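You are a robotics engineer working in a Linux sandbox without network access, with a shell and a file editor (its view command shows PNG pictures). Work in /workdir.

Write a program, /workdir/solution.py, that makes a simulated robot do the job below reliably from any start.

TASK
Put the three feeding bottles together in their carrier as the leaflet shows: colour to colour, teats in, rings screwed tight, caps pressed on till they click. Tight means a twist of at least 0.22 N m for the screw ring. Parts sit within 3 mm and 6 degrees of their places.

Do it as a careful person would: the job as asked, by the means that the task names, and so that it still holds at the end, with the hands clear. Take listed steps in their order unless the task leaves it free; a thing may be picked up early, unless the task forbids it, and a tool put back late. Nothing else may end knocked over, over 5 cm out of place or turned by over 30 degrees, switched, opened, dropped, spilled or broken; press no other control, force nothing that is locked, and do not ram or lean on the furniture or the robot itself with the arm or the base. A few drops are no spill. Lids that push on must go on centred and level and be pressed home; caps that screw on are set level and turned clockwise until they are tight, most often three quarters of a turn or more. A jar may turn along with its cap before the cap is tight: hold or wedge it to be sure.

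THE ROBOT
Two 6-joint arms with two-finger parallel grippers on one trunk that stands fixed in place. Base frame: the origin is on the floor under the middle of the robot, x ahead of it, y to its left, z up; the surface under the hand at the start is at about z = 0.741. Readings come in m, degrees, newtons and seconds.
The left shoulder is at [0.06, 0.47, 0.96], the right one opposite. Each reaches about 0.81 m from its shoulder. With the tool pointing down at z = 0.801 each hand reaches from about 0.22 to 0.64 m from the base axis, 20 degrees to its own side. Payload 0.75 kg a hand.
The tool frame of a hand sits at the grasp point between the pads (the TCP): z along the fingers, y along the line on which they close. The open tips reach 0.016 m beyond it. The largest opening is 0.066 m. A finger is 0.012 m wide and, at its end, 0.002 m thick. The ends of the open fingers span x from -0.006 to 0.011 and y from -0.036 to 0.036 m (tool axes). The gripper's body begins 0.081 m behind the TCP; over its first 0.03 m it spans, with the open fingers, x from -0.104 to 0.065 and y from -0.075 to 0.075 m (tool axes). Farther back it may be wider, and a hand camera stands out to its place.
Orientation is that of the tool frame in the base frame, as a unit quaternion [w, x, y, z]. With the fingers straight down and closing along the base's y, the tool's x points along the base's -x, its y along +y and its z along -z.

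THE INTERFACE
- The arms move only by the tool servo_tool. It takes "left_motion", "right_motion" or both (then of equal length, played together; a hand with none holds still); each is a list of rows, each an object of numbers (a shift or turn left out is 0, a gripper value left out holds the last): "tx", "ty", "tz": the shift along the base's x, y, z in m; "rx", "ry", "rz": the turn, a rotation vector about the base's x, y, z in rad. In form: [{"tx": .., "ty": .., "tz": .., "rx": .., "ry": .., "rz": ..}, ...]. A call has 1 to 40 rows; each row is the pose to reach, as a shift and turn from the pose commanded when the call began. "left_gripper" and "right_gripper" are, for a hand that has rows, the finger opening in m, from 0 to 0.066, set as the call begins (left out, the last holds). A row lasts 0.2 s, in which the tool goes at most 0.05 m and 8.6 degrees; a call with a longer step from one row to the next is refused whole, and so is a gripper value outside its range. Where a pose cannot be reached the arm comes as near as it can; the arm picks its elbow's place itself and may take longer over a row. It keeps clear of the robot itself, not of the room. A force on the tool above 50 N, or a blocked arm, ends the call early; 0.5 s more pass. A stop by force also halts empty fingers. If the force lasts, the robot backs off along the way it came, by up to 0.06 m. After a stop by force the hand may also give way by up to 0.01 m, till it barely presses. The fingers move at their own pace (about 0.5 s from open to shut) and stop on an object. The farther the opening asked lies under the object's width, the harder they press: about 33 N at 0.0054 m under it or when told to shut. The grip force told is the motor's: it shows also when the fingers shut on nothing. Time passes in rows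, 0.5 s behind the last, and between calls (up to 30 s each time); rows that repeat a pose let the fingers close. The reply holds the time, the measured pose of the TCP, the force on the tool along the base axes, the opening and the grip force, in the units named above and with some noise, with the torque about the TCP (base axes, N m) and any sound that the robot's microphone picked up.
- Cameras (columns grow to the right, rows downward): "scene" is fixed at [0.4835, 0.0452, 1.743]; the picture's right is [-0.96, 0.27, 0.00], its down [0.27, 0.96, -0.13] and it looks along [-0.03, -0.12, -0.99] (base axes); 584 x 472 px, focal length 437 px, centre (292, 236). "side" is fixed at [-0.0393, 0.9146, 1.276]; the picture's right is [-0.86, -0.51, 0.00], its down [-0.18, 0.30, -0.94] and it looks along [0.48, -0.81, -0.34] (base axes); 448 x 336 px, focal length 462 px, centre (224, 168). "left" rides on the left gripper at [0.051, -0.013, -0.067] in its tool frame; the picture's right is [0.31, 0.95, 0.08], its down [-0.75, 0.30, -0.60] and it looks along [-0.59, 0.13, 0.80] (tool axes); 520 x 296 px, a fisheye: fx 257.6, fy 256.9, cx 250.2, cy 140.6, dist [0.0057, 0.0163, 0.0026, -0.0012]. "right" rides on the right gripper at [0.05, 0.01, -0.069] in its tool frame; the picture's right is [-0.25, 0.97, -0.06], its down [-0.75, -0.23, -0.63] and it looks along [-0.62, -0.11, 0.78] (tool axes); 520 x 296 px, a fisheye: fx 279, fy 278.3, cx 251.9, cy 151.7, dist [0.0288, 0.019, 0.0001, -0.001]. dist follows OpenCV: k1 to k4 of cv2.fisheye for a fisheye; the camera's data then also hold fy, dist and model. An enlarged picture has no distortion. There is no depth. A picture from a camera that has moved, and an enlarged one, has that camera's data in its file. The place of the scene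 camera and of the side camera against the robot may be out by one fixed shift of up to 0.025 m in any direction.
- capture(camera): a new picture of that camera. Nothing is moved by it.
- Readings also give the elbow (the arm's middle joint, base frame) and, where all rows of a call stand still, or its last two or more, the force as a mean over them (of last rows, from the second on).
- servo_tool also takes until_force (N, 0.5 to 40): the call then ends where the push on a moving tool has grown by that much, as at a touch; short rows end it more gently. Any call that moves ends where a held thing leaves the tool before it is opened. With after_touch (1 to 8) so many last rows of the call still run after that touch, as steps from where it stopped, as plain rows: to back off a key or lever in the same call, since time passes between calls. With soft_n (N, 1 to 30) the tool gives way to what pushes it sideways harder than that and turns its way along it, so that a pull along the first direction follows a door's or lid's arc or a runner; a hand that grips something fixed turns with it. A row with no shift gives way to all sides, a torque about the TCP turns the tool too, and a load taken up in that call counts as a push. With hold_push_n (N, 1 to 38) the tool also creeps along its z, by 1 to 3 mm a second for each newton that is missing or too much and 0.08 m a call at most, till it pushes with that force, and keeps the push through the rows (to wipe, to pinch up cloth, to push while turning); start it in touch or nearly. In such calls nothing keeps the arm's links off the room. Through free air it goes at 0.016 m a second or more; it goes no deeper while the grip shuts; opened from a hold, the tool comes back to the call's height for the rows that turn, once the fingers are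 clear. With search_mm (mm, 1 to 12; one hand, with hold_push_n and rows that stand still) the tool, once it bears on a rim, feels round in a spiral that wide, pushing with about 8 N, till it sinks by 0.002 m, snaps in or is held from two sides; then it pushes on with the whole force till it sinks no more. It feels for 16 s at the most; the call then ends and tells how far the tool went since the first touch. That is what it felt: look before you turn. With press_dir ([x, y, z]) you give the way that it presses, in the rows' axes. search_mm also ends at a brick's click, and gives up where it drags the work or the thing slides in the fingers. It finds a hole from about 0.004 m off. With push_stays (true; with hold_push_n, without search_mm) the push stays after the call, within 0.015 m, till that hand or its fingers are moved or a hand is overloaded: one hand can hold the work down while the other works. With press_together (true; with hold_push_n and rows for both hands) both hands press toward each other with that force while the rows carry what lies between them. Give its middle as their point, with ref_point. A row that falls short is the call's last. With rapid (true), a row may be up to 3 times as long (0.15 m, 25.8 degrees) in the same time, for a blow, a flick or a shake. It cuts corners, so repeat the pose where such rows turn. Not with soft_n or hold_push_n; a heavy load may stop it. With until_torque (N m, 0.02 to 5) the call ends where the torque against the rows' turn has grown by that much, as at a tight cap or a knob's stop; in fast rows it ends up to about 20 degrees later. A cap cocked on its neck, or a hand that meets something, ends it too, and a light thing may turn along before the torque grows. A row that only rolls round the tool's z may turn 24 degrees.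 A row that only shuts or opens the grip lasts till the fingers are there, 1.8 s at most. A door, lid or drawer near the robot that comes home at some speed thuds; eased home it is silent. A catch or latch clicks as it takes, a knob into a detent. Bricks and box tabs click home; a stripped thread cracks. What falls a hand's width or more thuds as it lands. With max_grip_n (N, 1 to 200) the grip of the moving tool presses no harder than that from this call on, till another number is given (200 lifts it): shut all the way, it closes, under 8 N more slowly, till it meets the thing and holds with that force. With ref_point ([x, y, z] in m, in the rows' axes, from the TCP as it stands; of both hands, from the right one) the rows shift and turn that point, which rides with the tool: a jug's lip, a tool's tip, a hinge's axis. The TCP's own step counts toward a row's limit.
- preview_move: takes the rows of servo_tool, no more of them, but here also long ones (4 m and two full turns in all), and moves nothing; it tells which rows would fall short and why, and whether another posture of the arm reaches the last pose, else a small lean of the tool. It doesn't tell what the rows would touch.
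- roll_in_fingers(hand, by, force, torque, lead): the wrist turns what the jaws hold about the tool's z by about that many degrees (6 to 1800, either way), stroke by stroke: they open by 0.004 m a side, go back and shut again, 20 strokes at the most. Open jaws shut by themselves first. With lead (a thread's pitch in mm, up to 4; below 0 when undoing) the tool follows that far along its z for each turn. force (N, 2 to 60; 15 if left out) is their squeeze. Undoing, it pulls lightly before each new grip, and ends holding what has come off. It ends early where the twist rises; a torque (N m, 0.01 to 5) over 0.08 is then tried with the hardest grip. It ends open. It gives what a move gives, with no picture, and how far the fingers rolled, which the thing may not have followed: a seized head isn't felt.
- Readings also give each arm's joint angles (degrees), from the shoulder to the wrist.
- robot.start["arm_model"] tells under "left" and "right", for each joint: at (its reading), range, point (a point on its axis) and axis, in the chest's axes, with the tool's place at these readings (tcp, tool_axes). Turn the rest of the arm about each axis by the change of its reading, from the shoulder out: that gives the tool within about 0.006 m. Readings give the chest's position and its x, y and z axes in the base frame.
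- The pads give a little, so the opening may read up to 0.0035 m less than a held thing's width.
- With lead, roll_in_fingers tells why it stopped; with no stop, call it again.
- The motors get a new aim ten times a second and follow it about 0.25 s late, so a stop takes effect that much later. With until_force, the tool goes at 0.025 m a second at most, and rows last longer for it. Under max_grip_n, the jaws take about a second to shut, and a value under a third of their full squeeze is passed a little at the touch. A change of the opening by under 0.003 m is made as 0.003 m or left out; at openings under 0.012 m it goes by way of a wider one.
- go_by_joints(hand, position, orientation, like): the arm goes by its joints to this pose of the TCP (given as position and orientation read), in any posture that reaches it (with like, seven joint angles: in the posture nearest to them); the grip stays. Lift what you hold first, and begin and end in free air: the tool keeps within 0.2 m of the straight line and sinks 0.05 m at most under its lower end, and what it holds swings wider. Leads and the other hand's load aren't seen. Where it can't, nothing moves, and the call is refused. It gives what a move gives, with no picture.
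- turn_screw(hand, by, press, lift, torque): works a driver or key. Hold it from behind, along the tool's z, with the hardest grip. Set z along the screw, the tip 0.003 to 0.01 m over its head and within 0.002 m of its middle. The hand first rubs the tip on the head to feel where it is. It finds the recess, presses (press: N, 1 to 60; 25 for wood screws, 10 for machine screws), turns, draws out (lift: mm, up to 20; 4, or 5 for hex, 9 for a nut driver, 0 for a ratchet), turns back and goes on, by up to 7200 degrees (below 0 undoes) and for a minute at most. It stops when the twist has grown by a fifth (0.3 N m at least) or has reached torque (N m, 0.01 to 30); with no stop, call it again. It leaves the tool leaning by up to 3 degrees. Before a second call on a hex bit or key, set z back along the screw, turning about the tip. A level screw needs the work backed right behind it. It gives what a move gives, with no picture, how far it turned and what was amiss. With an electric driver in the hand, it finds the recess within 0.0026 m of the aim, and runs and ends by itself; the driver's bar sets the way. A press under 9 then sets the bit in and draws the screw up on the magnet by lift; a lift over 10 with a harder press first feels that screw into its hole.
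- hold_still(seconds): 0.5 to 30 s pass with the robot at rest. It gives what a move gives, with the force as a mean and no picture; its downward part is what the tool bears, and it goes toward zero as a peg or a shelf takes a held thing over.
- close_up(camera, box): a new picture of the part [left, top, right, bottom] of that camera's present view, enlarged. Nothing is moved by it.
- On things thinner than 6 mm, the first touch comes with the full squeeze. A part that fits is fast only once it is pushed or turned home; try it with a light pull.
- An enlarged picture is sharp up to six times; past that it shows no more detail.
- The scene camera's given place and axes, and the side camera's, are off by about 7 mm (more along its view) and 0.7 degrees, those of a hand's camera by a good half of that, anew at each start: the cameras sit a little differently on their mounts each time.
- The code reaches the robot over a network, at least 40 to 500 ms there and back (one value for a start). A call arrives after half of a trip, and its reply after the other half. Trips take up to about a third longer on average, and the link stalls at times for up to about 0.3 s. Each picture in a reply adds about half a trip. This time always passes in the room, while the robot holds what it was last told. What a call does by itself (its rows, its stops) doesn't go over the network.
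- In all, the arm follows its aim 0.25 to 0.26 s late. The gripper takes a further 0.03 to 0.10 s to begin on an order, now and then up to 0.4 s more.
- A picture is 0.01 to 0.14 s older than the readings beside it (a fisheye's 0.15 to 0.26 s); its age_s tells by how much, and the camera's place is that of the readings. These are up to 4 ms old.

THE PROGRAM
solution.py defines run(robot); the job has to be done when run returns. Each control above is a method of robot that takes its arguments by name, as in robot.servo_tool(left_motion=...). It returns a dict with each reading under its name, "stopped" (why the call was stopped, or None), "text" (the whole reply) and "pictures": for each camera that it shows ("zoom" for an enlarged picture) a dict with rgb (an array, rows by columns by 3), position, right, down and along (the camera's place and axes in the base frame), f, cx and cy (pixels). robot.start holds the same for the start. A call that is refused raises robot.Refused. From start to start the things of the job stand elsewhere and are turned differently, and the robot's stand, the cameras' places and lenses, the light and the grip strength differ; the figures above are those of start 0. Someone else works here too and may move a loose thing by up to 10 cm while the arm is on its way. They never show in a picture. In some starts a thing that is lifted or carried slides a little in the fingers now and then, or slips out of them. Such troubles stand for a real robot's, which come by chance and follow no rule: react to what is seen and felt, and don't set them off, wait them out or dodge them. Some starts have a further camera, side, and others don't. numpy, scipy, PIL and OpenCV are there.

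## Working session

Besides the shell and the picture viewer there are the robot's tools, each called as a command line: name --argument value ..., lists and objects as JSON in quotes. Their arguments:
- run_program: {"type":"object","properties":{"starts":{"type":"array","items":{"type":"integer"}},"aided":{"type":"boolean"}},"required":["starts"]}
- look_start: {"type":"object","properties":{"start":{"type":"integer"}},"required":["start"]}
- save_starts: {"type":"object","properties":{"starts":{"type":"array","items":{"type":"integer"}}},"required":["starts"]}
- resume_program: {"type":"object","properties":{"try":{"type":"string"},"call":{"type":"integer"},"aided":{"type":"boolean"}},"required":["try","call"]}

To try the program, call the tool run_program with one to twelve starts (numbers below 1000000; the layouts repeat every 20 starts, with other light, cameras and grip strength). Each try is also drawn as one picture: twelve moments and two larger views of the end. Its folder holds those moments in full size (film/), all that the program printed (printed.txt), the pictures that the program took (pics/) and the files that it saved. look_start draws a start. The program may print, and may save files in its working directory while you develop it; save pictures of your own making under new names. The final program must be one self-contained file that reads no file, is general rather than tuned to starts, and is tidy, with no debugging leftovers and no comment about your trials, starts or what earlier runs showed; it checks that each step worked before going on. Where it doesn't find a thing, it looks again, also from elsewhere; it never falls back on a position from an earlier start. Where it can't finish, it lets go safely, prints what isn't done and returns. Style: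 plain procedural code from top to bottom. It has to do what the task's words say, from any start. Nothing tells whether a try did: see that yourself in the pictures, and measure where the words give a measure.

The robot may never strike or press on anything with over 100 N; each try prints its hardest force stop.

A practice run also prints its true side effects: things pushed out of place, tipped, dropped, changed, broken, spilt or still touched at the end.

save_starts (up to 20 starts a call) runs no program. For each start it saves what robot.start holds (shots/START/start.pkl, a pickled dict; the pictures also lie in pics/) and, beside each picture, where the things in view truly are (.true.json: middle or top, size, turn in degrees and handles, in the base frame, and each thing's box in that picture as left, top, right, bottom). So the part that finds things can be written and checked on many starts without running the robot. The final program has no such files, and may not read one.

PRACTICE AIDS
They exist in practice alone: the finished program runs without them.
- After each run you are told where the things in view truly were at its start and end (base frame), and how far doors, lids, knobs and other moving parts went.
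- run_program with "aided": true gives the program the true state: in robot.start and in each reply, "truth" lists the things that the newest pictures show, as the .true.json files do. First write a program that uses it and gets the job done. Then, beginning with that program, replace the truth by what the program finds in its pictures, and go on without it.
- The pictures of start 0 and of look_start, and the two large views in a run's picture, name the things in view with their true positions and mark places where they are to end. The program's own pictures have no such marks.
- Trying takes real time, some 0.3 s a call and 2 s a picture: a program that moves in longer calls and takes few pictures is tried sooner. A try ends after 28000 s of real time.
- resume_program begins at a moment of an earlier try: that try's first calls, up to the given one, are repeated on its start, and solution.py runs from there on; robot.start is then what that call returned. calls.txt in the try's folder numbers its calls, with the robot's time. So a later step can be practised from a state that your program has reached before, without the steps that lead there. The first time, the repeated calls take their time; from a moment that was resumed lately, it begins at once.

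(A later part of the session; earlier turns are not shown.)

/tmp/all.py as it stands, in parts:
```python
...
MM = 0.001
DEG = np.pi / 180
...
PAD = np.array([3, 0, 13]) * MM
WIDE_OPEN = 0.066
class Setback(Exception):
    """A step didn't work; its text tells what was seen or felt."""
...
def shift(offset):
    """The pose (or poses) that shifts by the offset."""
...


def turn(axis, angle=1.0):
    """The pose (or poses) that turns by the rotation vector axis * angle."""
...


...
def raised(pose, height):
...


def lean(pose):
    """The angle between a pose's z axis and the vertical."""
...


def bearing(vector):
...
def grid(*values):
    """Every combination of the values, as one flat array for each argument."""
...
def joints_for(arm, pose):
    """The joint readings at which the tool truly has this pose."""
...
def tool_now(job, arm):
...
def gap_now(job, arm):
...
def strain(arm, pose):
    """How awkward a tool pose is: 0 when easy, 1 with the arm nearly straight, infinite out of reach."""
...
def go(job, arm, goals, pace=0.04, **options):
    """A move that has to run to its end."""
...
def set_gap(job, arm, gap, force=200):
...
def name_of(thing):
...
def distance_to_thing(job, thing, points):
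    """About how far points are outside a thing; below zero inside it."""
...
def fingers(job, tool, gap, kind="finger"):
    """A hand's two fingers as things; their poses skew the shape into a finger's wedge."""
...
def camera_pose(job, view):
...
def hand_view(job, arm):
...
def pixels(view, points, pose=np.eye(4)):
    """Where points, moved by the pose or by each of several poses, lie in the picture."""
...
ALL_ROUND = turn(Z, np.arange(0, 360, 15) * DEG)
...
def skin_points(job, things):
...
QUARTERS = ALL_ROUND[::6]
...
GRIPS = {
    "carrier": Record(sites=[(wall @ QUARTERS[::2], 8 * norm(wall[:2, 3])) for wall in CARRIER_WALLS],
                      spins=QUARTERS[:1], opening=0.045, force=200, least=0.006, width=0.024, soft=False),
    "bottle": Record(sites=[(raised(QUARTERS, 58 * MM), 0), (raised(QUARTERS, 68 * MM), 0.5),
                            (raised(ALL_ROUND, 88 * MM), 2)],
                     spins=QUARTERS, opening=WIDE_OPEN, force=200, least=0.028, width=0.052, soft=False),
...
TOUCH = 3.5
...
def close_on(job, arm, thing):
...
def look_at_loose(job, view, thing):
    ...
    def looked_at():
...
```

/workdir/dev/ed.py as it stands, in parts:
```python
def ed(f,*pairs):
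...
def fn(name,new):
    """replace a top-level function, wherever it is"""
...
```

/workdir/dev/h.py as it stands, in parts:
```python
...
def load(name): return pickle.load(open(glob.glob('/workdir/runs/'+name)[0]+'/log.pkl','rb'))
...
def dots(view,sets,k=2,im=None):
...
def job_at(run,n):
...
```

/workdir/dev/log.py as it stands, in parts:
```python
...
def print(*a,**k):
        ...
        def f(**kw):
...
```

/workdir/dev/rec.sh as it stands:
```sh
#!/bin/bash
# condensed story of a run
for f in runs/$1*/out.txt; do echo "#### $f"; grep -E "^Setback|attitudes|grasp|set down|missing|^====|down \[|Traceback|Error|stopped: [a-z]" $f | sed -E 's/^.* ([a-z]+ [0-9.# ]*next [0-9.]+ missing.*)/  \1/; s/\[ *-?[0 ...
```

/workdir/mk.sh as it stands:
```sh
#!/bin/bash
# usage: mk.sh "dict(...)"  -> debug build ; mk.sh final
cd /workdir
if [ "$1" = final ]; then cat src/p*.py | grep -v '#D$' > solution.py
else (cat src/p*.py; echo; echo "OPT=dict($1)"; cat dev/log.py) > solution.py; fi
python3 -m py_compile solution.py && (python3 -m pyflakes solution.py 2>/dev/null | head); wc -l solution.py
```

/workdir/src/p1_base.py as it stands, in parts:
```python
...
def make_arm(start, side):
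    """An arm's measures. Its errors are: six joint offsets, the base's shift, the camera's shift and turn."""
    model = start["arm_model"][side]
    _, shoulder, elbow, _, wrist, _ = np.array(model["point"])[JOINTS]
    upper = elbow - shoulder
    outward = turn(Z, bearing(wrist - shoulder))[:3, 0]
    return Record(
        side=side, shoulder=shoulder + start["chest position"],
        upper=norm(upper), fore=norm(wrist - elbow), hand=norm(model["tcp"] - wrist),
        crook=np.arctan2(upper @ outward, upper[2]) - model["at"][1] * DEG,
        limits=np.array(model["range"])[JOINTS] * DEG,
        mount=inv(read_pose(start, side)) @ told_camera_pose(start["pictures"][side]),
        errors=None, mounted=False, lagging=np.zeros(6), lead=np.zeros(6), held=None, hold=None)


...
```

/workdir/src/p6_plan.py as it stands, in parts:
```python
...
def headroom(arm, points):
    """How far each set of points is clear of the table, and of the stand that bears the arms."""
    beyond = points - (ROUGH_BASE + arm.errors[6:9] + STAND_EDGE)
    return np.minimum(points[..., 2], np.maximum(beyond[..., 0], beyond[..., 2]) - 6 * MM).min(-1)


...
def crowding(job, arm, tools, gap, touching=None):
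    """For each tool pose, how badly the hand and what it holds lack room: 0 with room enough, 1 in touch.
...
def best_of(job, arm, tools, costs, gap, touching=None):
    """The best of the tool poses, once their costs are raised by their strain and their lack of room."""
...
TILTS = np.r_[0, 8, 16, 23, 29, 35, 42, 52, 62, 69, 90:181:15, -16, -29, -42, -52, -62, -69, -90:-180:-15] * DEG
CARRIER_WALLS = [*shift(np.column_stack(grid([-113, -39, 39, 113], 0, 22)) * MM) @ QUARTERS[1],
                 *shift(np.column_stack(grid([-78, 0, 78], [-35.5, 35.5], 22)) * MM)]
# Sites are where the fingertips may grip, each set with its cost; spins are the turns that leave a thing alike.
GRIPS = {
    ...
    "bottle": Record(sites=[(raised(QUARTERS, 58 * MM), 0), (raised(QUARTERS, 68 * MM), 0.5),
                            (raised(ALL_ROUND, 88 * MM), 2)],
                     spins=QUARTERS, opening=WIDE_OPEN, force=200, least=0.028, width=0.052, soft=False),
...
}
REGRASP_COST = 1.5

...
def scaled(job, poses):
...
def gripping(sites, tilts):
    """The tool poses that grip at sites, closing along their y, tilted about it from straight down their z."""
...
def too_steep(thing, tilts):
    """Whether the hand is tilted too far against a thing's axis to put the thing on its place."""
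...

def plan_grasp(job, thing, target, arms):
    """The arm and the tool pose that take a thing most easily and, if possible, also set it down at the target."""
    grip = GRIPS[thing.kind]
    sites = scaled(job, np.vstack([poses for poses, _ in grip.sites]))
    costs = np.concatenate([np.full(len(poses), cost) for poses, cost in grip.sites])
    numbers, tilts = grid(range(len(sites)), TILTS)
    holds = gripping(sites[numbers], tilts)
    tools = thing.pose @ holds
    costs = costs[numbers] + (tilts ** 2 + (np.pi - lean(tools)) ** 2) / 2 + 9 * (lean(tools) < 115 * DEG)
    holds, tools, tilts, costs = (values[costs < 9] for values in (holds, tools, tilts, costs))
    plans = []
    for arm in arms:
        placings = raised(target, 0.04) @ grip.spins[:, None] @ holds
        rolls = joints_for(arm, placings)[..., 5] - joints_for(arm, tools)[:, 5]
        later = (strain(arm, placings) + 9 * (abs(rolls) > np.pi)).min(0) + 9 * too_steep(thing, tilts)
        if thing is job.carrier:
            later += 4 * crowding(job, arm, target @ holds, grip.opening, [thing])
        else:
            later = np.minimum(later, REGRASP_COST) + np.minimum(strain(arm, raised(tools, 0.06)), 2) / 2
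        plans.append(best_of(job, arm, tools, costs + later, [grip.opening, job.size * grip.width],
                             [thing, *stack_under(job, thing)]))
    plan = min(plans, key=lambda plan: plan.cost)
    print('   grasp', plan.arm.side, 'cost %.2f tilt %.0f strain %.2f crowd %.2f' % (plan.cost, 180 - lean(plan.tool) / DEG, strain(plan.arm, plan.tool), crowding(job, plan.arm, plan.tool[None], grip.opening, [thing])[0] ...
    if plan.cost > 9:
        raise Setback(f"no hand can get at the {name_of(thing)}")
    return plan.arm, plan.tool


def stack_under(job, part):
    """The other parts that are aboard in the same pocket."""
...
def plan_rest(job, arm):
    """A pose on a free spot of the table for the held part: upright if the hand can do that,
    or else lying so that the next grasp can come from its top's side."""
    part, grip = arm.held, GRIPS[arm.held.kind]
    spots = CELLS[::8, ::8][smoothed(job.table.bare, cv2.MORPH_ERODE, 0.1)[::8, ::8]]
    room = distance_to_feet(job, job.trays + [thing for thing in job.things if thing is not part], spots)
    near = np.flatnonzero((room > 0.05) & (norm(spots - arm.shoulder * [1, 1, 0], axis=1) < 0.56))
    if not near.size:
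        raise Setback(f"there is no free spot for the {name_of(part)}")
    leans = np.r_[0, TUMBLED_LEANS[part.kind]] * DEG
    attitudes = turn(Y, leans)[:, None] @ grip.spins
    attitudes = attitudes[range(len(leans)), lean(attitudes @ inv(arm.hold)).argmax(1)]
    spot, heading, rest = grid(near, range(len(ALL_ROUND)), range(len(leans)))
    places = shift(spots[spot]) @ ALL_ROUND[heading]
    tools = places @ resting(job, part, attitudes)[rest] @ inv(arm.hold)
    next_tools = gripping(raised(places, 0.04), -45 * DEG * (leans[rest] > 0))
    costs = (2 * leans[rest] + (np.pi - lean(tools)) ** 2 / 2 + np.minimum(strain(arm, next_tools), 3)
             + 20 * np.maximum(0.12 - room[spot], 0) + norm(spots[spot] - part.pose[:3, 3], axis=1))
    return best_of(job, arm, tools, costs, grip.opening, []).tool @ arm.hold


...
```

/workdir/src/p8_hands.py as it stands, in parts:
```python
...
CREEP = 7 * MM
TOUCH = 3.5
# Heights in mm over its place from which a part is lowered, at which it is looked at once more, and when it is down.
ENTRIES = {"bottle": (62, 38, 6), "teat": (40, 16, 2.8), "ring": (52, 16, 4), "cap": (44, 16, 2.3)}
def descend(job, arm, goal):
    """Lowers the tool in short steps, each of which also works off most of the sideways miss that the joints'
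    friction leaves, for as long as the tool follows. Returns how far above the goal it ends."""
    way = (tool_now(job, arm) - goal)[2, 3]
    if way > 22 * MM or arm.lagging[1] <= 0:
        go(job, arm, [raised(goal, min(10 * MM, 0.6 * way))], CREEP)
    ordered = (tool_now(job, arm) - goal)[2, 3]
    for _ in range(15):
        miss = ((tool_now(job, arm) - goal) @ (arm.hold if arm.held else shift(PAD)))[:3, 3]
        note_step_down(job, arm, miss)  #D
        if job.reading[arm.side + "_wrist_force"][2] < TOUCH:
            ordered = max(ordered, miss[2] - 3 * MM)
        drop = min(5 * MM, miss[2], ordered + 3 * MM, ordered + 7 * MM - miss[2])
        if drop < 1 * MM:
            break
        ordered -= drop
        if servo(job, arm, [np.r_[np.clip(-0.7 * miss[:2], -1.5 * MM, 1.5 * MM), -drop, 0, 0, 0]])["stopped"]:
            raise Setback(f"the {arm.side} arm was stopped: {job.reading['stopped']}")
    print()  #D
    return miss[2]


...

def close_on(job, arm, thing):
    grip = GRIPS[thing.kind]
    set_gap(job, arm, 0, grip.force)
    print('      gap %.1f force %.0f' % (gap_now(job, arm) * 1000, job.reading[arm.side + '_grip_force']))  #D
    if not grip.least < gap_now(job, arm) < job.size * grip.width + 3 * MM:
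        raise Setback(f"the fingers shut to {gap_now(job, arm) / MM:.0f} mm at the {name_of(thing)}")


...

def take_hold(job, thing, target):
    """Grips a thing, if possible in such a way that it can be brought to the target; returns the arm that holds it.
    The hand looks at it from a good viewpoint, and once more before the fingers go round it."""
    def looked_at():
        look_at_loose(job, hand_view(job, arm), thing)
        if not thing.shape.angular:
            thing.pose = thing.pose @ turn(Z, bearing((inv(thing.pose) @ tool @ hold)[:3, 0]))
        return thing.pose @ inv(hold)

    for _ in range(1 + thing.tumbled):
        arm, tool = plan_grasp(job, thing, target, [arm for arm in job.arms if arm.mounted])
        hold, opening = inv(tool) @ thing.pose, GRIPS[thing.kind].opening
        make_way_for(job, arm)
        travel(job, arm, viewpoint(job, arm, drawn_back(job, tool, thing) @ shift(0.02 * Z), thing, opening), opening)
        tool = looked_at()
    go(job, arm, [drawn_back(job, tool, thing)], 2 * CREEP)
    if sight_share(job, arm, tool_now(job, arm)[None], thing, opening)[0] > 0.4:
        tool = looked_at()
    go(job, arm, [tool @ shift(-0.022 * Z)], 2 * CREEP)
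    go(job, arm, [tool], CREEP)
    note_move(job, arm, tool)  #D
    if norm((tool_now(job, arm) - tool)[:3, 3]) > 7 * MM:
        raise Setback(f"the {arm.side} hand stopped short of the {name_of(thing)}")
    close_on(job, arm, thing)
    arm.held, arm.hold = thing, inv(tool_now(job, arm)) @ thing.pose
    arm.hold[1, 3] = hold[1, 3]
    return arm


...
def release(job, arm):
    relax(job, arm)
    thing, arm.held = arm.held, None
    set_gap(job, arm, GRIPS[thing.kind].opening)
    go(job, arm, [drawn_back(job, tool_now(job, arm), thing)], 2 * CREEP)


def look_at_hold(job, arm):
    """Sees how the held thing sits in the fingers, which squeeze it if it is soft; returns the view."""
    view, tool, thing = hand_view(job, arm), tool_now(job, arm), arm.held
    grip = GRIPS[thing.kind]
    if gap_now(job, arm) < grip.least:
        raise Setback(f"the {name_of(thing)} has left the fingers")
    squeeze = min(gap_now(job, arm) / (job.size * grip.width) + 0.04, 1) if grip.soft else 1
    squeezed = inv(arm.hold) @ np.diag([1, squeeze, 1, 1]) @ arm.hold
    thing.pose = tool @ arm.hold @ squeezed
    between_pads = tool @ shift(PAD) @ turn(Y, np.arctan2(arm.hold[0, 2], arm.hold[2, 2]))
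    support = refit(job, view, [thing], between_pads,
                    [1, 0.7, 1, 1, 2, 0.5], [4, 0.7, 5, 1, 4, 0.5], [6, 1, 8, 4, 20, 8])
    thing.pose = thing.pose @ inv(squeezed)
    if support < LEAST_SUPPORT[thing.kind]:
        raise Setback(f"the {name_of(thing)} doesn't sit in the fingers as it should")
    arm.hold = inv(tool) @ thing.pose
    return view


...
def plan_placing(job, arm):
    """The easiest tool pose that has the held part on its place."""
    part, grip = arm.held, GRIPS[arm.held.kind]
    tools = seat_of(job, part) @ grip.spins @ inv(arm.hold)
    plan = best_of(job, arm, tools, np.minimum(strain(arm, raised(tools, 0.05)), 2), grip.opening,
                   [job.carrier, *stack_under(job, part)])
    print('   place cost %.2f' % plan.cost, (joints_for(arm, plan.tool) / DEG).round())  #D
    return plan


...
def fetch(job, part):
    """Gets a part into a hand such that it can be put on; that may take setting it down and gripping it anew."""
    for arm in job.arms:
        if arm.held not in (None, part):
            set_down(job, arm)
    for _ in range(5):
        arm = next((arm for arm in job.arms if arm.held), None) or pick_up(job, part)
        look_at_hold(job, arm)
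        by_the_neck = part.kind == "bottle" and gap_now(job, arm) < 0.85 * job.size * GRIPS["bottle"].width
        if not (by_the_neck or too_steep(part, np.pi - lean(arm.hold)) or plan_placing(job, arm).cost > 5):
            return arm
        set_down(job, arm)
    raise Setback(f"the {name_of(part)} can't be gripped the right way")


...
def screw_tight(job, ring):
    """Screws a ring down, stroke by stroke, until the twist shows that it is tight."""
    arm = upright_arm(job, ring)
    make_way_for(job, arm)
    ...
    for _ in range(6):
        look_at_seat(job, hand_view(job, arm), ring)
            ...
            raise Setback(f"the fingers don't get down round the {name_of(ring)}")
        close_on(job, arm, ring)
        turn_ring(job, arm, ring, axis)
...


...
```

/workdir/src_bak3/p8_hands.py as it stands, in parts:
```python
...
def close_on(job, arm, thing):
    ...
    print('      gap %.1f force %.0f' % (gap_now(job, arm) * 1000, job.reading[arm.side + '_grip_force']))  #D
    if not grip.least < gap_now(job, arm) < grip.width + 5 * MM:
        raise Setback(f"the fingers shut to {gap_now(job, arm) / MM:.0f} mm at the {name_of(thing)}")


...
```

View /workdir/v/a.png

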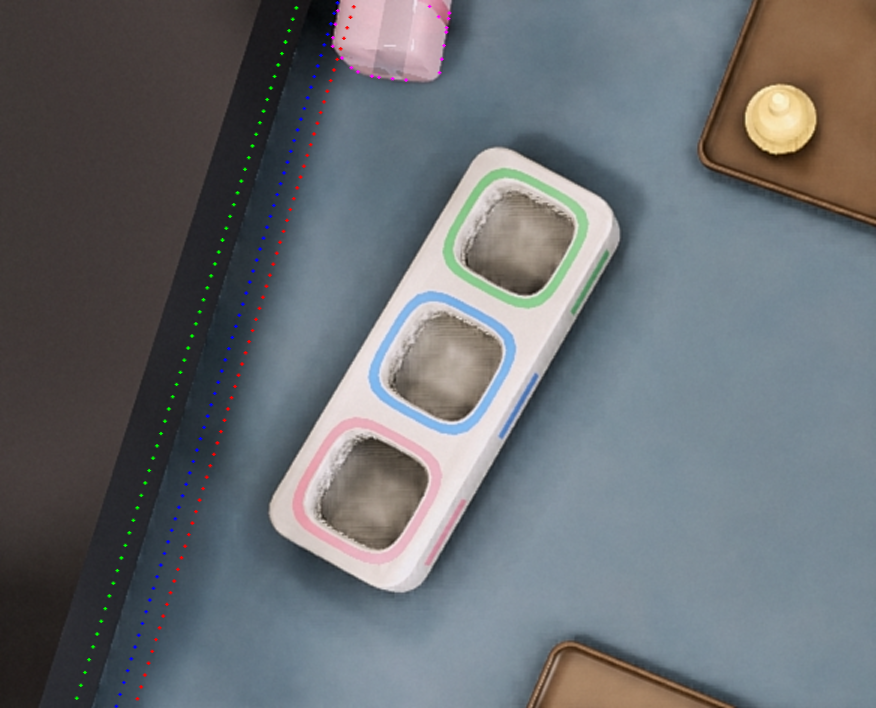

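```bash
cd /workdir && python3 - <<'E'
exec(open('dev/h.py').read())
for i,st in enumerate((100,201,209,212,214,216)):
    n=sorted(int(f[-7:-4]) for f in glob.glob(f'runs/036_start{st}/job*.pkl'))[1]
    job=job_at(f'036_start{st}',n); v=job.overview; v.pose=camera_pose(job,v)
    ys=np.linspace(-.6,.6,60); e=job.arms[1].errors[6:9]
    im=dots(v,[(pixels(v,np.c_[0*ys+x,ys,0*ys+z]+e*[1,1,z>0]),c) for x,z,c in((.17,0,(0,0,255)),(.17,.079,(0,255,0)))],2.5)
    c=(pixels(v,np.array([[.17,0,0]]))[0]*2.5).astype(int); c=np.clip(c,200,np.array(im.shape[1::-1])-200)
    cv2.imwrite(f'/tmp/d{i}.png',im[c[1]-170:c[1]+170,c[0]-200:c[0]+200])
E
python3 dev/mont.py v/a.png 3 1 /tmp/d[0-5].png
```

```text
(no output)
```

View /workdir/v/a.png

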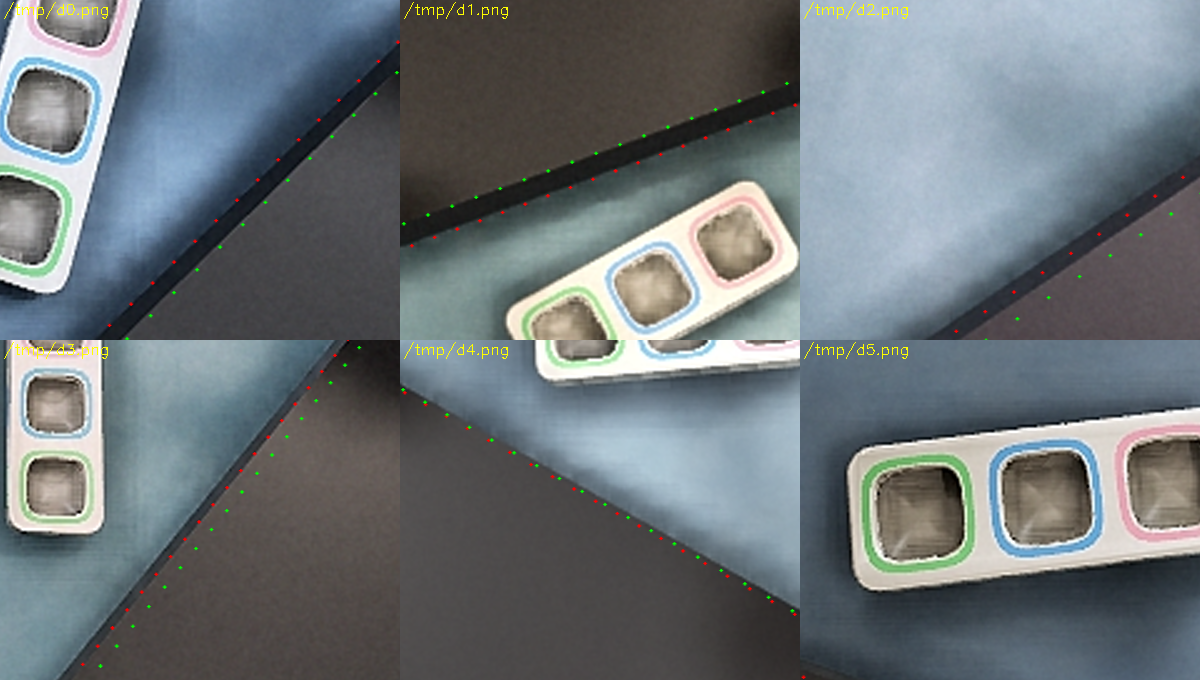

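```bash
cd /workdir && python3 - <<'E'
import sys; sys.path.insert(0,'dev')
from ed import *
ed('p6',"beyond[..., 2]) - 6 * MM).min(-1)","beyond[..., 2])).min(-1)",
'''                            (raised(ALL_ROUND, 88 * MM), 2)],''','''                            (raised(ALL_ROUND, 88 * MM), 2), (raised(QUARTERS, 22 * MM), 2.5)],''')
ed('p8','''        by_the_neck = part.kind == "bottle" and gap_now(job, arm) < 0.85 * job.size * GRIPS["bottle"].width
        if not (by_the_neck or''','''        by_an_end = part.kind == "bottle" and not 45 * MM < (inv(arm.hold) @ shift(PAD))[2, 3] / job.size < 78 * MM
        if not (by_an_end or''',
'''        if job.reading[arm.side + "_wrist_force"][2] < TOUCH:
            ordered''','''        push = job.reading[arm.side + "_wrist_force"][2]
        if push < TOUCH:
            ordered''','''        if drop < 1 * MM:''','''        if drop < 1 * MM or push > FIRM_TOUCH:''','TOUCH = 3.5\n','TOUCH, FIRM_TOUCH = 3.5, 13\n')
E
./mk.sh "setbacks=3,drops=dict(bottle=1,teat=1,ring=1,cap=1),resume='/workdir/runs/041_start219/job151.pkl',survey=True,seed=3"; head -3 runs/041_start219/calls.txt; grep -n "^151" runs/041_start219/calls.txt
```

```text
1931 solution.py
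1 3.4 s servo_tool
2 6.8 s servo_tool
3 7.0 s capture
151:151 346.4 s close_up
```

resume_program --try "041_start219" --call 151 --aided true

```text
start 219: the program ran to its end; ended at 828 s after 289 calls; force stops 0; side effects: none; picture: runs/042_start219/film.png
truly, at the start (base frame, m): bottle carrier middle [0.54, 0.027, 0.755], turned 18.0 degrees; feeding bottle middle [0.557, 0.288, 0.79], turned -21.0 degrees; bottle teat middle [0.456, 0.182, 0.762], turned 169.0 degrees; feeding bottle middle [0.631, 0.262, 0.79], turned -125.0 degrees; bottle teat middle [0.525, 0.195, 0.762], turned 65.0 degrees; feeding bottle middle [0.471, 0.307, 0.79], turned -45.0 degrees; bottle teat middle [0.633, 0.192, 0.762], turned -168.0 degrees; screw ring middle [0.434, -0.21, 0.751], turned 140.0 degrees; teat cap middle [0.493, -0.3, 0.759], turned 110.0 degrees; screw ring middle [0.502, -0.225, 0.751], turned 131.0 degrees; teat cap middle [0.612, -0.302, 0.759], turned 59.0 degrees; screw ring middle [0.593, -0.198, 0.751], turned 125.0 degrees; teat cap middle [0.409, -0.306, 0.759], turned 89.0 degrees; bottle drying tray middle [0.547, 0.233, 0.742], turned -96.0 degrees; ring drying tray middle [0.518, -0.26, 0.742], turned -98.0 degrees
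truly, at the end (base frame, m): bottle carrier middle [0.308, -0.01, 0.755], turned 76.0 degrees; feeding bottle middle [0.288, -0.088, 0.794], turned 166.0 degrees; bottle teat middle [0.452, 0.179, 0.762], turned 175.0 degrees; feeding bottle middle [0.308, -0.009, 0.794], turned 165.0 degrees; bottle teat middle [0.531, 0.198, 0.762], turned 75.0 degrees; feeding bottle middle [0.329, 0.067, 0.794], turned -105.0 degrees; bottle teat middle [0.563, -0.136, 0.749], turned -145.0 degrees; screw ring middle [0.428, -0.219, 0.751], turned 141.0 degrees; teat cap middle [0.489, -0.308, 0.759], turned 111.0 degrees; screw ring middle [0.496, -0.232, 0.751], turned 132.0 degrees; teat cap middle [0.608, -0.308, 0.759], turned 60.0 degrees; screw ring middle [0.586, -0.204, 0.751], turned 126.0 degrees; teat cap middle [0.405, -0.315, 0.759], turned 90.0 degrees; ring drying tray middle [0.512, -0.268, 0.742], turned -97.0 degrees
Setback: the fingers shut to 32 mm at the pink teat
Setback: the fingers shut to 30 mm at the pink teat
Setback: the fingers shut to 29 mm at the pink teat
Not done: pink teat, blue teat, green teat, pink ring, blue ring, green ring, pink cap, blue cap, green cap
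cpu 53 s, calls 290
```

```bash
cd /workdir && dev/rec.sh 042
```

```text
#### runs/042_start219/out.txt
 bottle 0.78#0 next 0.00 missing []
==== pink bottle call 157 t 346
 grasp left cost 0.95 tilt 48 strain 0.00 crowd 0.06 site 60 
 attitudes 0.43 [(0.49, 90), (0.44, 90), (0.43, 92), (0.34, 90), (0.31, 93), (0.29, 93)]
 grasp left cost 1.34 tilt 48 strain 0.00 crowd 0.18 site 60 
Setback: TEST DROP pink bottle
 bottle 0.79#0 next 0.00 missing []
==== pink bottle call 181 t 391
 grasp left cost 4.42 tilt 43 strain 0.00 crowd 0.00 site 91 
 attitudes 0.56 [(0.57, 90), (0.57, 90), (0.56, 90), (0.56, 90), (0.56, 90), (0.47, 87)]
 grasp left cost 4.37 tilt 43 strain 0.00 crowd 0.00 site 91 
 set down at [280. 240. 0.] lean 0
 grasp left cost 0.26 tilt 16 strain 0.00 crowd 0.00 site 60 
 down [ 0.1 -0.6 0.1] lean 0.3
==== blue bottle call 233 t 481
 grasp left cost 0.26 tilt 23 strain 0.00 crowd 0.00 site 60 
Setback: TEST DROP blue bottle
 bottle 0.86#0 next 0.00 missing []
==== blue bottle call 253 t 512
 grasp left cost 0.19 tilt 23 strain 0.01 crowd 0.00 site 60 
 attitudes 0.62 [(0.65, 0), (0.62, 0), (0.55, 1), (0.42, 1), (0.16, 74), (0.14, 86)]
 grasp left cost 0.19 tilt 23 strain 0.01 crowd 0.00 site 60 
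 down [ 0.2 -0.1 -0.1] lean 0.5
==== green bottle call 286 t 565
 grasp left cost 0.02 tilt 0 strain 0.00 crowd 0.00 site 60 
Setback: TEST DROP green bottle
 bottle 0.76#0 next 0.00 missing []
==== green bottle call 307 t 592
 grasp left cost 2.74 tilt 6 strain 0.00 crowd 0.00 site 60 
 attitudes 0.71 [(0.72, 90), (0.71, 90), (0.71, 90), (0.7, 90), (0.7, 90), (0.67, 90)]
 grasp left cost 2.75 tilt 3 strain 0.00 crowd 0.00 site 60 
 set down at [440. 480. 27.] lean 90
 grasp left cost 2.22 tilt 28 strain 0.01 crowd 0.00 site 60 
 set down at [440. 480. 0.] lean 0
 grasp left cost 0.02 tilt 0 strain 0.00 crowd 0.00 site 60 
 down [-1.1 -0.2 -0.1] lean 0.1
==== pink teat call 374 t 704
 grasp left cost 0.30 tilt 29 strain 0.02 crowd 0.00 site 33 
Setback: TEST DROP pink teat
 teat 0.73#0 next 0.00 missing []
==== pink teat call 397 t 749
 grasp right cost 0.81 tilt 34 strain 0.00 crowd 0.04 site 33 
 attitudes 0.33 [(0.7, 116), (0.7, 113), (0.38, 108), (0.37, 58), (0.34, 23), (0.33, 69)]
 grasp right cost 5.85 tilt 26 strain 0.21 crowd 0.25 site 33 
Setback: the fingers shut to 32 mm at the pink teat
 t 0.71 t 0.97 t 0.98 r 0.94 r 0.97 r 0.98 c 0.84 c 0.86 c 0.84 missing []
==== pink teat call 415 t 783
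 grasp right cost 6.25 tilt 26 strain 0.11 crowd 0.38 site 33 
Setback: the fingers shut to 30 mm at the pink teat
 t 0.78 t 0.98 t 0.98 r 0.95 r 0.96 r 0.98 c 0.84 c 0.87 c 0.85 missing []
==== pink teat call 431 t 808
 grasp right cost 6.61 tilt 25 strain 0.07 crowd 0.47 site 33 
Setback: the fingers shut to 29 mm at the pink teat
```

```bash
cd /workdir && grep -A14 "pink teat call 397" runs/042_start219/out.txt | cut -c1-140; cd runs/042_start219; python3 ../../dev/mont.py ../../v/a.png 3 0.9 $(ls f39[89].jpg f40*.jpg 2>/dev/null | head -3)
```

```text
==== pink teat call 397 t 749
   grasp right cost 0.81 tilt 34 strain 0.00 crowd 0.04 site 33 [  26.   50.   73.   37.   37. -153.]
      attitudes 0.33 [(0.7, 116), (0.7, 113), (0.38, 108), (0.37, 58), (0.34, 23), (0.33, 69)]
    #399 fit teat sup 0.74 share 0.78 d[ 0.  -0.2  0.1  0.2  0.1  0.3] E[ 0.4 -1.3  0.6] tilt 114/114
   grasp right cost 5.85 tilt 26 strain 0.21 crowd 0.25 site 33 [ 41.  60.  55. -29.  55. -66.]
    #401 fit teat sup 0.79 share 0.76 d[-0.8  0.8  0.2  0.1  0.2 -0. ] E[-0.4 -0.5  0.7] tilt 114/114
    #403 fit teat sup 0.81 share 0.69 d[ 0.3  0.1  0.2 -0.1 -0.1 -0. ] E[-0.1 -0.5  0.9] tilt 114/114
      [405]  off[-1.5  2.4  0.3  0.2  0.   0.4] F[-7. -6.  3.] T-0.06 g35.4
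      gap 31.5 force 6
Setback: the fingers shut to 32 mm at the pink teat
     at call 406
   tray 0.96#0 0.91#1 next 0.00    #415 fit carrier+ sup 0.77 share 0.81 d[-0.  0.  0.  0.  0. -0.] E[ 0.2  0.  -0.4] tilt 0/0 yaw -1
 t 0.71 t 0.97 t 0.98 r 0.94 r 0.97 r 0.98 c 0.84 c 0.86 c 0.84 missing []
==== pink teat call 415 t 783
   grasp right cost 6.25 tilt 26 strain 0.11 crowd 0.38 site 33 [ 41.  57.  60. -28.  50. -72.]
```

View /workdir/v/a.png

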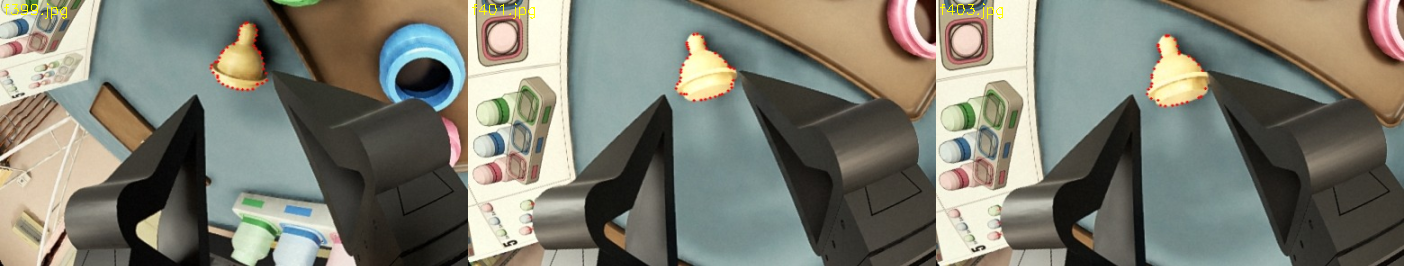

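```bash
cd /workdir && python3 - <<'E'
exec(open('dev/h.py').read())
job=job_at('042_start219',406); p=job.parts[3]; arm=job.arms[1]; L=load('042_start219')
tool=tool_now(job,arm); print('teat in tool',(inv(tool)@p.pose)[:3,2],(inv(tool)@p.pose)[:3,3]*1000,'y axis',tool[:3,1])
for g in(.035,.031,.011):
    F=fingers(job,tool,g)
    print(g,[(round(distance_to_thing(job,f,skin_points(job,[p])).min()*1000),round(distance_to_thing(job,f,skin_points(job,job.trays)).min()*1000),round(skin_points(job,[f])[:,2].min()*1000)) for f in F])
for i in range(404-151,408-151): print(L[i][2]['t'],L[i][2]['right_finger_gap'],L[i][2]['right_grip_force'],L[i][2]['right_wrist_force'])
print(arm.limits/DEG,arm.upper,arm.fore,arm.hand)
E
```

```text
teat in tool [0.71 0.   0.7 ] [-17.7    1.18  -9.65] y axis [-0.81 -0.51 -0.29]
0.035 [(0, 10, 3), (2, 24, 14)]
0.031 [(0, 12, 4), (1, 24, 14)]
0.011 [(0, 18, 7), (0, 20, 11)]
771.3 0.0352 0.1 [-6.5, -6.1, 1.9]
773.2 0.0354 1.0 [-7.2, -6.5, 3.3]
774.2 0.0315 6.2 [-5.7, -5.6, 0.9]
775.1 0.0288 6.1 [5.4, 4.2, 1.3]
[[-175.  175.]
 [-104.   70.]
 [   2.  178.]
 [-175.  175.]
 [-105.  126.]
 [-175.  175.]] 0.3058069489073131 0.2999851496324443 0.19971935309328442
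```

```bash
cd /workdir && python3 - <<'E'
import sys,re; sys.path.insert(0,'dev')
from ed import *
s=open('src/p6_plan.py').read()
a=s.index('# Sites are where'); b=s.index('REGRASP_COST =')
s=s[:a]+'''# Where the fingertips may grip a thing: poses, their cost, the width there in mm and the steepest tilt in degrees.
SITES = {
    "carrier": [(wall @ QUARTERS[::2], 8 * norm(wall[:2, 3]), 22, 47) for wall in CARRIER_WALLS],
    "bottle": [(raised(QUARTERS, 58 * MM), 0, 52, 180), (raised(QUARTERS, 68 * MM), 0.5, 52, 180),
               (raised(ALL_ROUND, 88 * MM), 2, 43, 110), (raised(QUARTERS, 22 * MM), 2.5, 52, 180)],
    "teat": [(raised(ALL_ROUND, 32 * MM), 0, 11.2, 95), (raised(ALL_ROUND, 8 * MM), 1.5, 40, 180)],
    "ring": [(raised(ALL_ROUND, 8.5 * MM), 0, 51, 180), (raised(ALL_ROUND, 18 * MM), 0.6, 51, 75)],
    "cap": [(raised(ALL_ROUND, 11 * MM), 0, 49.7, 180), (raised(ALL_ROUND, 17 * MM), 0.2, 49.7, 180)],
}
# The turns that leave a thing alike, how hard it is gripped, and the least gap at which it is still in the fingers.
GRIPS = {
    "carrier": Record(spins=QUARTERS[:1], force=200, least=6 * MM, soft=False),
    "bottle": Record(spins=QUARTERS, force=200, least=28 * MM, soft=False),
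    "teat": Record(spins=ALL_ROUND, force=9, least=3 * MM, soft=True),
    "ring": Record(spins=ALL_ROUND, force=200, least=34 * MM, soft=False),
    "cap": Record(spins=ALL_ROUND, force=11, least=34 * MM, soft=True),
}
'''+s[b:]
open('src/p6_plan.py','w').write(s)
fn('plan_grasp','''
def opening_for(width):
    return min(width + 23 * MM, WIDE_OPEN)


def grasps(job, arm, thing, target):
    """For each of a thing's sets of sites, the arm's best grasp there: easy now, and also at the target if possible."""
    for sites, cost, width, steepest in SITES[thing.kind]:
        numbers, tilts = grid(range(len(sites)), TILTS[abs(TILTS) <= steepest * DEG])
        holds = gripping(scaled(job, sites)[numbers], tilts)
        tools, width = thing.pose @ holds, job.size * width * MM
        placings = raised(target, 0.04) @ GRIPS[thing.kind].spins[:, None] @ holds
        rolls = joints_for(arm, placings)[..., 5] - joints_for(arm, tools)[:, 5]
        later = (strain(arm, placings) + 9 * (abs(rolls) > np.pi)).min(0) + 9 * too_steep(thing, tilts)
        if thing is job.carrier:
            later += 4 * crowding(job, arm, target @ holds, opening_for(width), [thing])
        else:
            later = np.minimum(later, REGRASP_COST) + np.minimum(strain(arm, raised(tools, 0.06)), 2) / 2
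        now = cost + (np.minimum(tilts ** 2, abs(tilts)) + (np.pi - lean(tools)) ** 2) / 2
        plan = best_of(job, arm, tools, now + later + 99 * (lean(tools) < 115 * DEG), [opening_for(width), width],
                       [thing, *stack_under(job, thing)])
        plan.width = width
        yield plan


def plan_grasp(job, thing, target):
    """The arm and the tool pose that take a thing most easily; the arm notes how wide the thing is there."""
    plan = min((plan for arm in job.arms if arm.mounted for plan in grasps(job, arm, thing, target)),
               key=lambda plan: plan.cost)
    print('   grasp', plan.arm.side, 'cost %.2f tilt %.0f strain %.2f crowd %.2f' % (plan.cost, 180 - lean(plan.tool) / DEG, strain(plan.arm, plan.tool), crowding(job, plan.arm, plan.tool[None], opening_for(plan.width), [thing])[0]), 'site %.0f hold %.0f' % ((inv(thing.pose) @ plan.tool @ shift(PAD))[2, 3] * 1000, 180 - lean(inv(thing.pose) @ plan.tool) / DEG), (joints_for(plan.arm, plan.tool) / DEG).round())  #D
    if plan.cost > 9:
        raise Setback(f"no hand can get at the {name_of(thing)}")
    plan.arm.width = plan.width
    return plan.arm, plan.tool
''')
ed('p1','held=None, hold=None)','held=None, hold=None, width=0.0)')
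ed('p6','costs, grip.opening, []).tool','costs, opening_for(arm.width), []).tool')
ed('p8','''def close_on(job, arm, thing):''','''def close_on(job, arm, thing, width):''',
'job.size * grip.width + 3 * MM:','width + 5 * MM:',
'''plan_grasp(job, thing, target, [arm for arm in job.arms if arm.mounted])''','plan_grasp(job, thing, target)',
'inv(tool) @ thing.pose, GRIPS[thing.kind].opening','inv(tool) @ thing.pose, opening_for(arm.width)',
'    close_on(job, arm, thing)\n','    close_on(job, arm, thing, arm.width)\n',
'close_on(job, arm, ring)','close_on(job, arm, ring, 2 * job.size * ring.shape.radius)',
'set_gap(job, arm, GRIPS[thing.kind].opening)','set_gap(job, arm, opening_for(arm.width))',
'/ (job.size * grip.width) +','/ arm.width +',
'''np.minimum(strain(arm, raised(tools, 0.05)), 2), grip.opening,''','''np.minimum(strain(arm, raised(tools, 0.05)), 2), opening_for(arm.width),''',
'''def take_hold(job, thing, target):''','''def aim_at(job, arm, thing, tool):
    """Looks at a thing, and moves the tool pose that is to grip it by as much as the thing is seen to be off."""
    hold = inv(tool) @ thing.pose
    look_at_loose(job, hand_view(job, arm), thing)
    if not thing.shape.angular:
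        thing.pose = thing.pose @ turn(Z, bearing((inv(thing.pose) @ tool @ hold)[:3, 0]))
    return thing.pose @ inv(hold)


def take_hold(job, thing, target):''','''    def looked_at():
        look_at_loose(job, hand_view(job, arm), thing)
        if not thing.shape.angular:
            thing.pose = thing.pose @ turn(Z, bearing((inv(thing.pose) @ tool @ hold)[:3, 0]))
        return thing.pose @ inv(hold)

''','','''        tool = looked_at()
    go(job, arm, [drawn''','''        tool = aim_at(job, arm, thing, tool)
    go(job, arm, [drawn''','tool = looked_at()','tool = aim_at(job, arm, thing, tool)')
E
grep -n "\.opening\|grip.width" src/*; ./mk.sh "setbacks=3,drops=dict(bottle=1,teat=1,ring=1,cap=1),resume='/workdir/runs/042_start219/job397.pkl',survey=True,seed=4"
```

```text
1944 solution.py
```

resume_program --try "042_start219" --call 397 --aided true

```text
start 219: the program ran to its end; ended at 2380 s after 923 calls; force stops 0; side effects: none; picture: runs/043_start219/film.png
truly, at the start (base frame, m): bottle carrier middle [0.54, 0.027, 0.755], turned 18.0 degrees; feeding bottle middle [0.557, 0.288, 0.79], turned -21.0 degrees; bottle teat middle [0.456, 0.182, 0.762], turned 169.0 degrees; feeding bottle middle [0.631, 0.262, 0.79], turned -125.0 degrees; bottle teat middle [0.525, 0.195, 0.762], turned 65.0 degrees; feeding bottle middle [0.471, 0.307, 0.79], turned -45.0 degrees; bottle teat middle [0.633, 0.192, 0.762], turned -168.0 degrees; screw ring middle [0.434, -0.21, 0.751], turned 140.0 degrees; teat cap middle [0.493, -0.3, 0.759], turned 110.0 degrees; screw ring middle [0.502, -0.225, 0.751], turned 131.0 degrees; teat cap middle [0.612, -0.302, 0.759], turned 59.0 degrees; screw ring middle [0.593, -0.198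, 0.751], turned 125.0 degrees; teat cap middle [0.409, -0.306, 0.759], turned 89.0 degrees; bottle drying tray middle [0.547, 0.233, 0.742], turned -96.0 degrees; ring drying tray middle [0.518, -0.26, 0.742], turned -98.0 degrees
truly, at the end (base frame, m): bottle carrier middle [0.313, -0.012, 0.755], turned 70.0 degrees; feeding bottle middle [0.286, -0.088, 0.794], turned 158.0 degrees; bottle teat middle [0.341, 0.065, 0.86], turned 47.0 degrees; feeding bottle middle [0.313, -0.012, 0.794], turned 157.0 degrees; bottle teat middle [0.312, -0.011, 0.86], turned 175.0 degrees; feeding bottle middle [0.34, 0.064, 0.794], turned -112.0 degrees; bottle teat middle [0.286, -0.087, 0.86], turned -100.0 degrees; screw ring middle [0.286, -0.088, 0.846], turned 150.0 degrees; teat cap middle [0.279, -0.449, 0.756], turned 74.0 degrees; screw ring middle [0.313, -0.012, 0.846], turned 112.0 degrees; teat cap middle [0.612, -0.302, 0.759], turned 59.0 degrees; screw ring middle [0.34, 0.064, 0.846], turned 56.0 degrees; teat cap middle [0.409, -0.306, 0.759], turned 89.0 degrees; ring drying tray middle [0.518, -0.26, 0.742], turned -98.0 degrees
Setback: the fingers shut to 0 mm at the pink teat
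Setback: the fingers shut to 0 mm at the pink teat
Setback: the fingers shut to 0 mm at the blue teat
Setback: the fingers shut to 0 mm at the blue teat
Setback: the green teat doesn't go down to its place
Setback: the blue teat isn't where it was
Setback: the fingers shut to 0 mm at the green ring
Setback: the pink cap isn't where it was
Setback: the pink cap isn't where it was
Setback: the pink cap isn't where it was
Not done: pink cap, blue cap, green cap
cpu 107 s, calls 924
```

```bash
cd /workdir && dev/rec.sh 043 90
```

```text
#### runs/043_start219/out.txt
 teat 0.72#0 next 0.00 missing []
==== pink teat call 402 t 752
 grasp right cost 0.38 tilt 34 strain 0.02 crowd 0.00 site 33 hold 29 
 attitudes 0.38 [(0.7, 117), (0.68, 111), (0.68, 110), (0.38, 122), (0.38, 65), (0.37, 49)
 grasp right cost 3.20 tilt 31 strain 0.00 crowd 0.11 site 33 hold 90 
 set down at [ 240. -320. 11.] lean 50
 grasp right cost 0.46 tilt 12 strain 0.00 crowd 0.00 site 33 hold 52 
Setback: the fingers shut to 0 mm at the pink teat
 teat 0.97#0 next 0.00 missing []
==== pink teat call 436 t 816
 grasp right cost 0.00 tilt 0 strain 0.00 crowd 0.00 site 33 hold 0 
Setback: TEST DROP pink teat
 teat 0.72#3 next 0.00 missing []
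==== pink teat call 457 t 847
 grasp right cost 1.26 tilt 46 strain 0.00 crowd 0.06 site 33 hold 69 
 attitudes 0.60 [(0.6, 116), (0.43, 48), (0.41, 58), (0.41, 54), (0.4, 110), (0.4, 59)]
 grasp right cost 2.40 tilt 26 strain 0.00 crowd 0.00 site 33 hold 90 
 set down at [ 280. -440. 11.] lean 50
 grasp right cost 0.26 tilt 23 strain 0.00 crowd 0.00 site 33 hold 29 
Setback: the fingers shut to 0 mm at the pink teat
 teat 0.92#0 next 0.00 missing []
==== pink teat call 492 t 913
 grasp right cost 0.00 tilt 0 strain 0.00 crowd 0.00 site 33 hold 0 
 down [ 1.8 -0.6 0.5] lean 0.5
==== blue teat call 519 t 953
 grasp left cost 0.04 tilt 8 strain 0.00 crowd 0.00 site 33 hold 8 
Setback: TEST DROP blue teat
 teat 0.80#1 next 0.00 missing []
==== blue teat call 541 t 986
 grasp left cost 2.45 tilt 26 strain 0.00 crowd 0.00 site 33 hold 90 
 attitudes 0.72 [(0.74, 115), (0.72, 115), (0.68, 116), (0.57, 112), (0.37, 61), (0.36, 24
 grasp left cost 2.38 tilt 25 strain 0.00 crowd 0.00 site 33 hold 90 
 set down at [560. 480. 11.] lean 50
 grasp left cost 0.22 tilt 27 strain 0.00 crowd 0.00 site 33 hold 23 
Setback: the fingers shut to 0 mm at the blue teat
 t 0.63 t 0.98 r 0.94 r 0.97 r 0.96 c 0.83 c 0.84 c 0.85 missing []
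==== blue teat call 578 t 1053
 grasp left cost 0.12 tilt 18 strain 0.00 crowd 0.00 site 33 hold 16 
Setback: the fingers shut to 0 mm at the blue teat
 t 0.65 t 0.98 r 0.95 r 0.97 r 0.97 c 0.82 c 0.85 c 0.87 missing []
==== blue teat call 595 t 1079
 grasp left cost 0.09 tilt 10 strain 0.00 crowd 0.00 site 33 hold 16 
 down [-0.6 0.4 -0.2] lean 0.8
==== green teat call 621 t 1122
 grasp left cost 0.00 tilt 0 strain 0.00 crowd 0.00 site 33 hold 0 
Setback: TEST DROP green teat
 teat 0.83#0 next 0.00 missing []
==== green teat call 642 t 1152
 grasp left cost 0.31 tilt 2 strain 0.00 crowd 0.00 site 33 hold 42 
 attitudes 0.32 [(0.78, 113), (0.76, 113), (0.35, 45), (0.34, 102), (0.33, 46), (0.32, 43)
 grasp left cost 2.61 tilt 44 strain 0.00 crowd 0.01 site 8 hold 69 
 down [-1.5 -2.8 5.9] lean 0.9
 down [-3. -3.9 6. ] lean 1.2
 down [-1.5 -4.3 6.2] lean 1.1
 set down at [280. 240. 11.] lean 50
Setback: the green teat doesn't go down to its place
 teat 0.93#0 next 0.00 missing []
==== green teat call 721 t 1280
 grasp left cost 0.00 tilt 0 strain 0.00 crowd 0.00 site 33 hold 0 
 down [-1.1 -1.6 0.2] lean 1.9
==== pink ring call 749 t 1320
 grasp right cost 0.03 tilt 0 strain 0.00 crowd 0.00 site 9 hold 0 
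Setback: TEST DROP pink ring
 ring 0.96#0 next 0.00 missing []
==== pink ring call 771 t 1351
 grasp right cost 0.09 tilt 12 strain 0.00 crowd 0.00 site 9 hold 0 
 attitudes 0.93 [(0.93, 13), (0.91, 12), (0.7, 166), (0.42, 118), (0.34, 112), (0.28, 76)]
 grasp right cost 0.07 tilt 13 strain 0.00 crowd 0.00 site 9 hold 0 
 down [ 1.1 -0.3 -0.2] lean 0.7
 r 0.97 r 0.97 c 0.84 c 0.84 c 0.87 missing []
==== blue ring call 895 t 1588
 grasp right cost 0.04 tilt 8 strain 0.00 crowd 0.00 site 9 hold 8 
Setback: TEST DROP blue ring
 ring 0.95#0 next 0.00 missing []
==== blue ring call 916 t 1619
 grasp left cost 0.26 tilt 15 strain 0.09 crowd 0.01 site 9 hold 16 
 attitudes 0.89 [(0.89, 1), (0.89, 1), (0.57, 174), (0.37, 102), (0.34, 115), (0.31, 93)]
 grasp left cost 0.24 tilt 17 strain 0.10 crowd 0.00 site 9 hold 16 
Setback: the blue teat isn't where it was
 r 0.98 c 0.81 c 0.85 c 0.85 missing []
==== blue teat call 942 t 1662
==== blue ring call 944 t 1668
 down [-1. 0. -0.3] lean 1.6
 r 0.97 c 0.82 c 0.83 c 0.85 missing []
==== green ring call 1055 t 1883
 grasp right cost 0.95 tilt 29 strain 0.03 crowd 0.00 site 19 hold 29 
Setback: TEST DROP green ring
 ring 0.97#0 next 0.00 missing []
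==== green ring call 1076 t 1914
 grasp right cost 1.06 tilt 16 strain 0.00 crowd 0.09 site 9 hold 16 
 attitudes 0.92 [(0.92, 1), (0.92, 1), (0.45, 99), (0.43, 101), (0.42, 177), (0.42, 109)]
 grasp right cost 1.13 tilt 24 strain 0.00 crowd 0.04 site 19 hold 23 
Setback: the fingers shut to 0 mm at the green ring
 ring 0.97#0 next 0.00 missing []
==== green ring call 1095 t 1944
 grasp left cost 0.27 tilt 29 strain 0.01 crowd 0.00 site 9 hold 29 
 down [-1.3 -0.5 -0.1] lean 0.9
 c 0.81 c 0.85 c 0.87 missing []
==== pink cap call 1215 t 2175
 grasp right cost 0.00 tilt 0 strain 0.00 crowd 0.00 site 11 hold 0 
Setback: TEST DROP pink cap
 cap 0.79#0 next 0.00 missing []
==== pink cap call 1236 t 2206
 grasp right cost 2.96 tilt 12 strain 0.00 crowd 0.00 site 11 hold 165 
 attitudes 0.88 [(0.9, 179), (0.88, 179), (0.78, 128), (0.76, 128), (0.71, 128), (0.5, 116
 grasp right cost 2.94 tilt 29 strain 0.00 crowd 0.00 site 11 hold 150 
 set down at [ 240. -280. 30.] lean 107
 grasp right cost 2.49 tilt 15 strain 0.00 crowd 0.00 site 11 hold 105 
Setback: the pink cap isn't where it was
 cap 0.53#0 next 0.37 missing []
==== pink cap call 1266 t 2261
 grasp right cost 3.11 tilt 31 strain 0.00 crowd 0.00 site 11 hold 165 
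 attitudes 0.83 [(0.88, 177), (0.83, 172), (0.64, 134), (0.61, 132), (0.56, 7), (0.4, 111)
 grasp right cost 2.97 tilt 31 strain 0.00 crowd 0.00 site 11 hold 150 
 set down at [ 320. -440. 30.] lean 107
 grasp right cost 0.89 tilt 38 strain 0.00 crowd 0.00 site 11 hold 69 
Setback: the pink cap isn't where it was
 cap 0.77#3 next 0.00 missing []
==== pink cap call 1297 t 2322
 grasp right cost 2.94 tilt 28 strain 0.00 crowd 0.00 site 11 hold 150 
 attitudes 0.90 [(0.9, 177), (0.89, 176), (0.89, 3), (0.52, 144), (0.45, 65), (0.41, 70)]
 grasp right cost 2.94 tilt 27 strain 0.00 crowd 0.00 site 11 hold 150 
 set down at [ 280. -400. 30.] lean 107
 grasp right cost 0.90 tilt 38 strain 0.00 crowd 0.00 site 11 hold 69 
Setback: the pink cap isn't where it was
```

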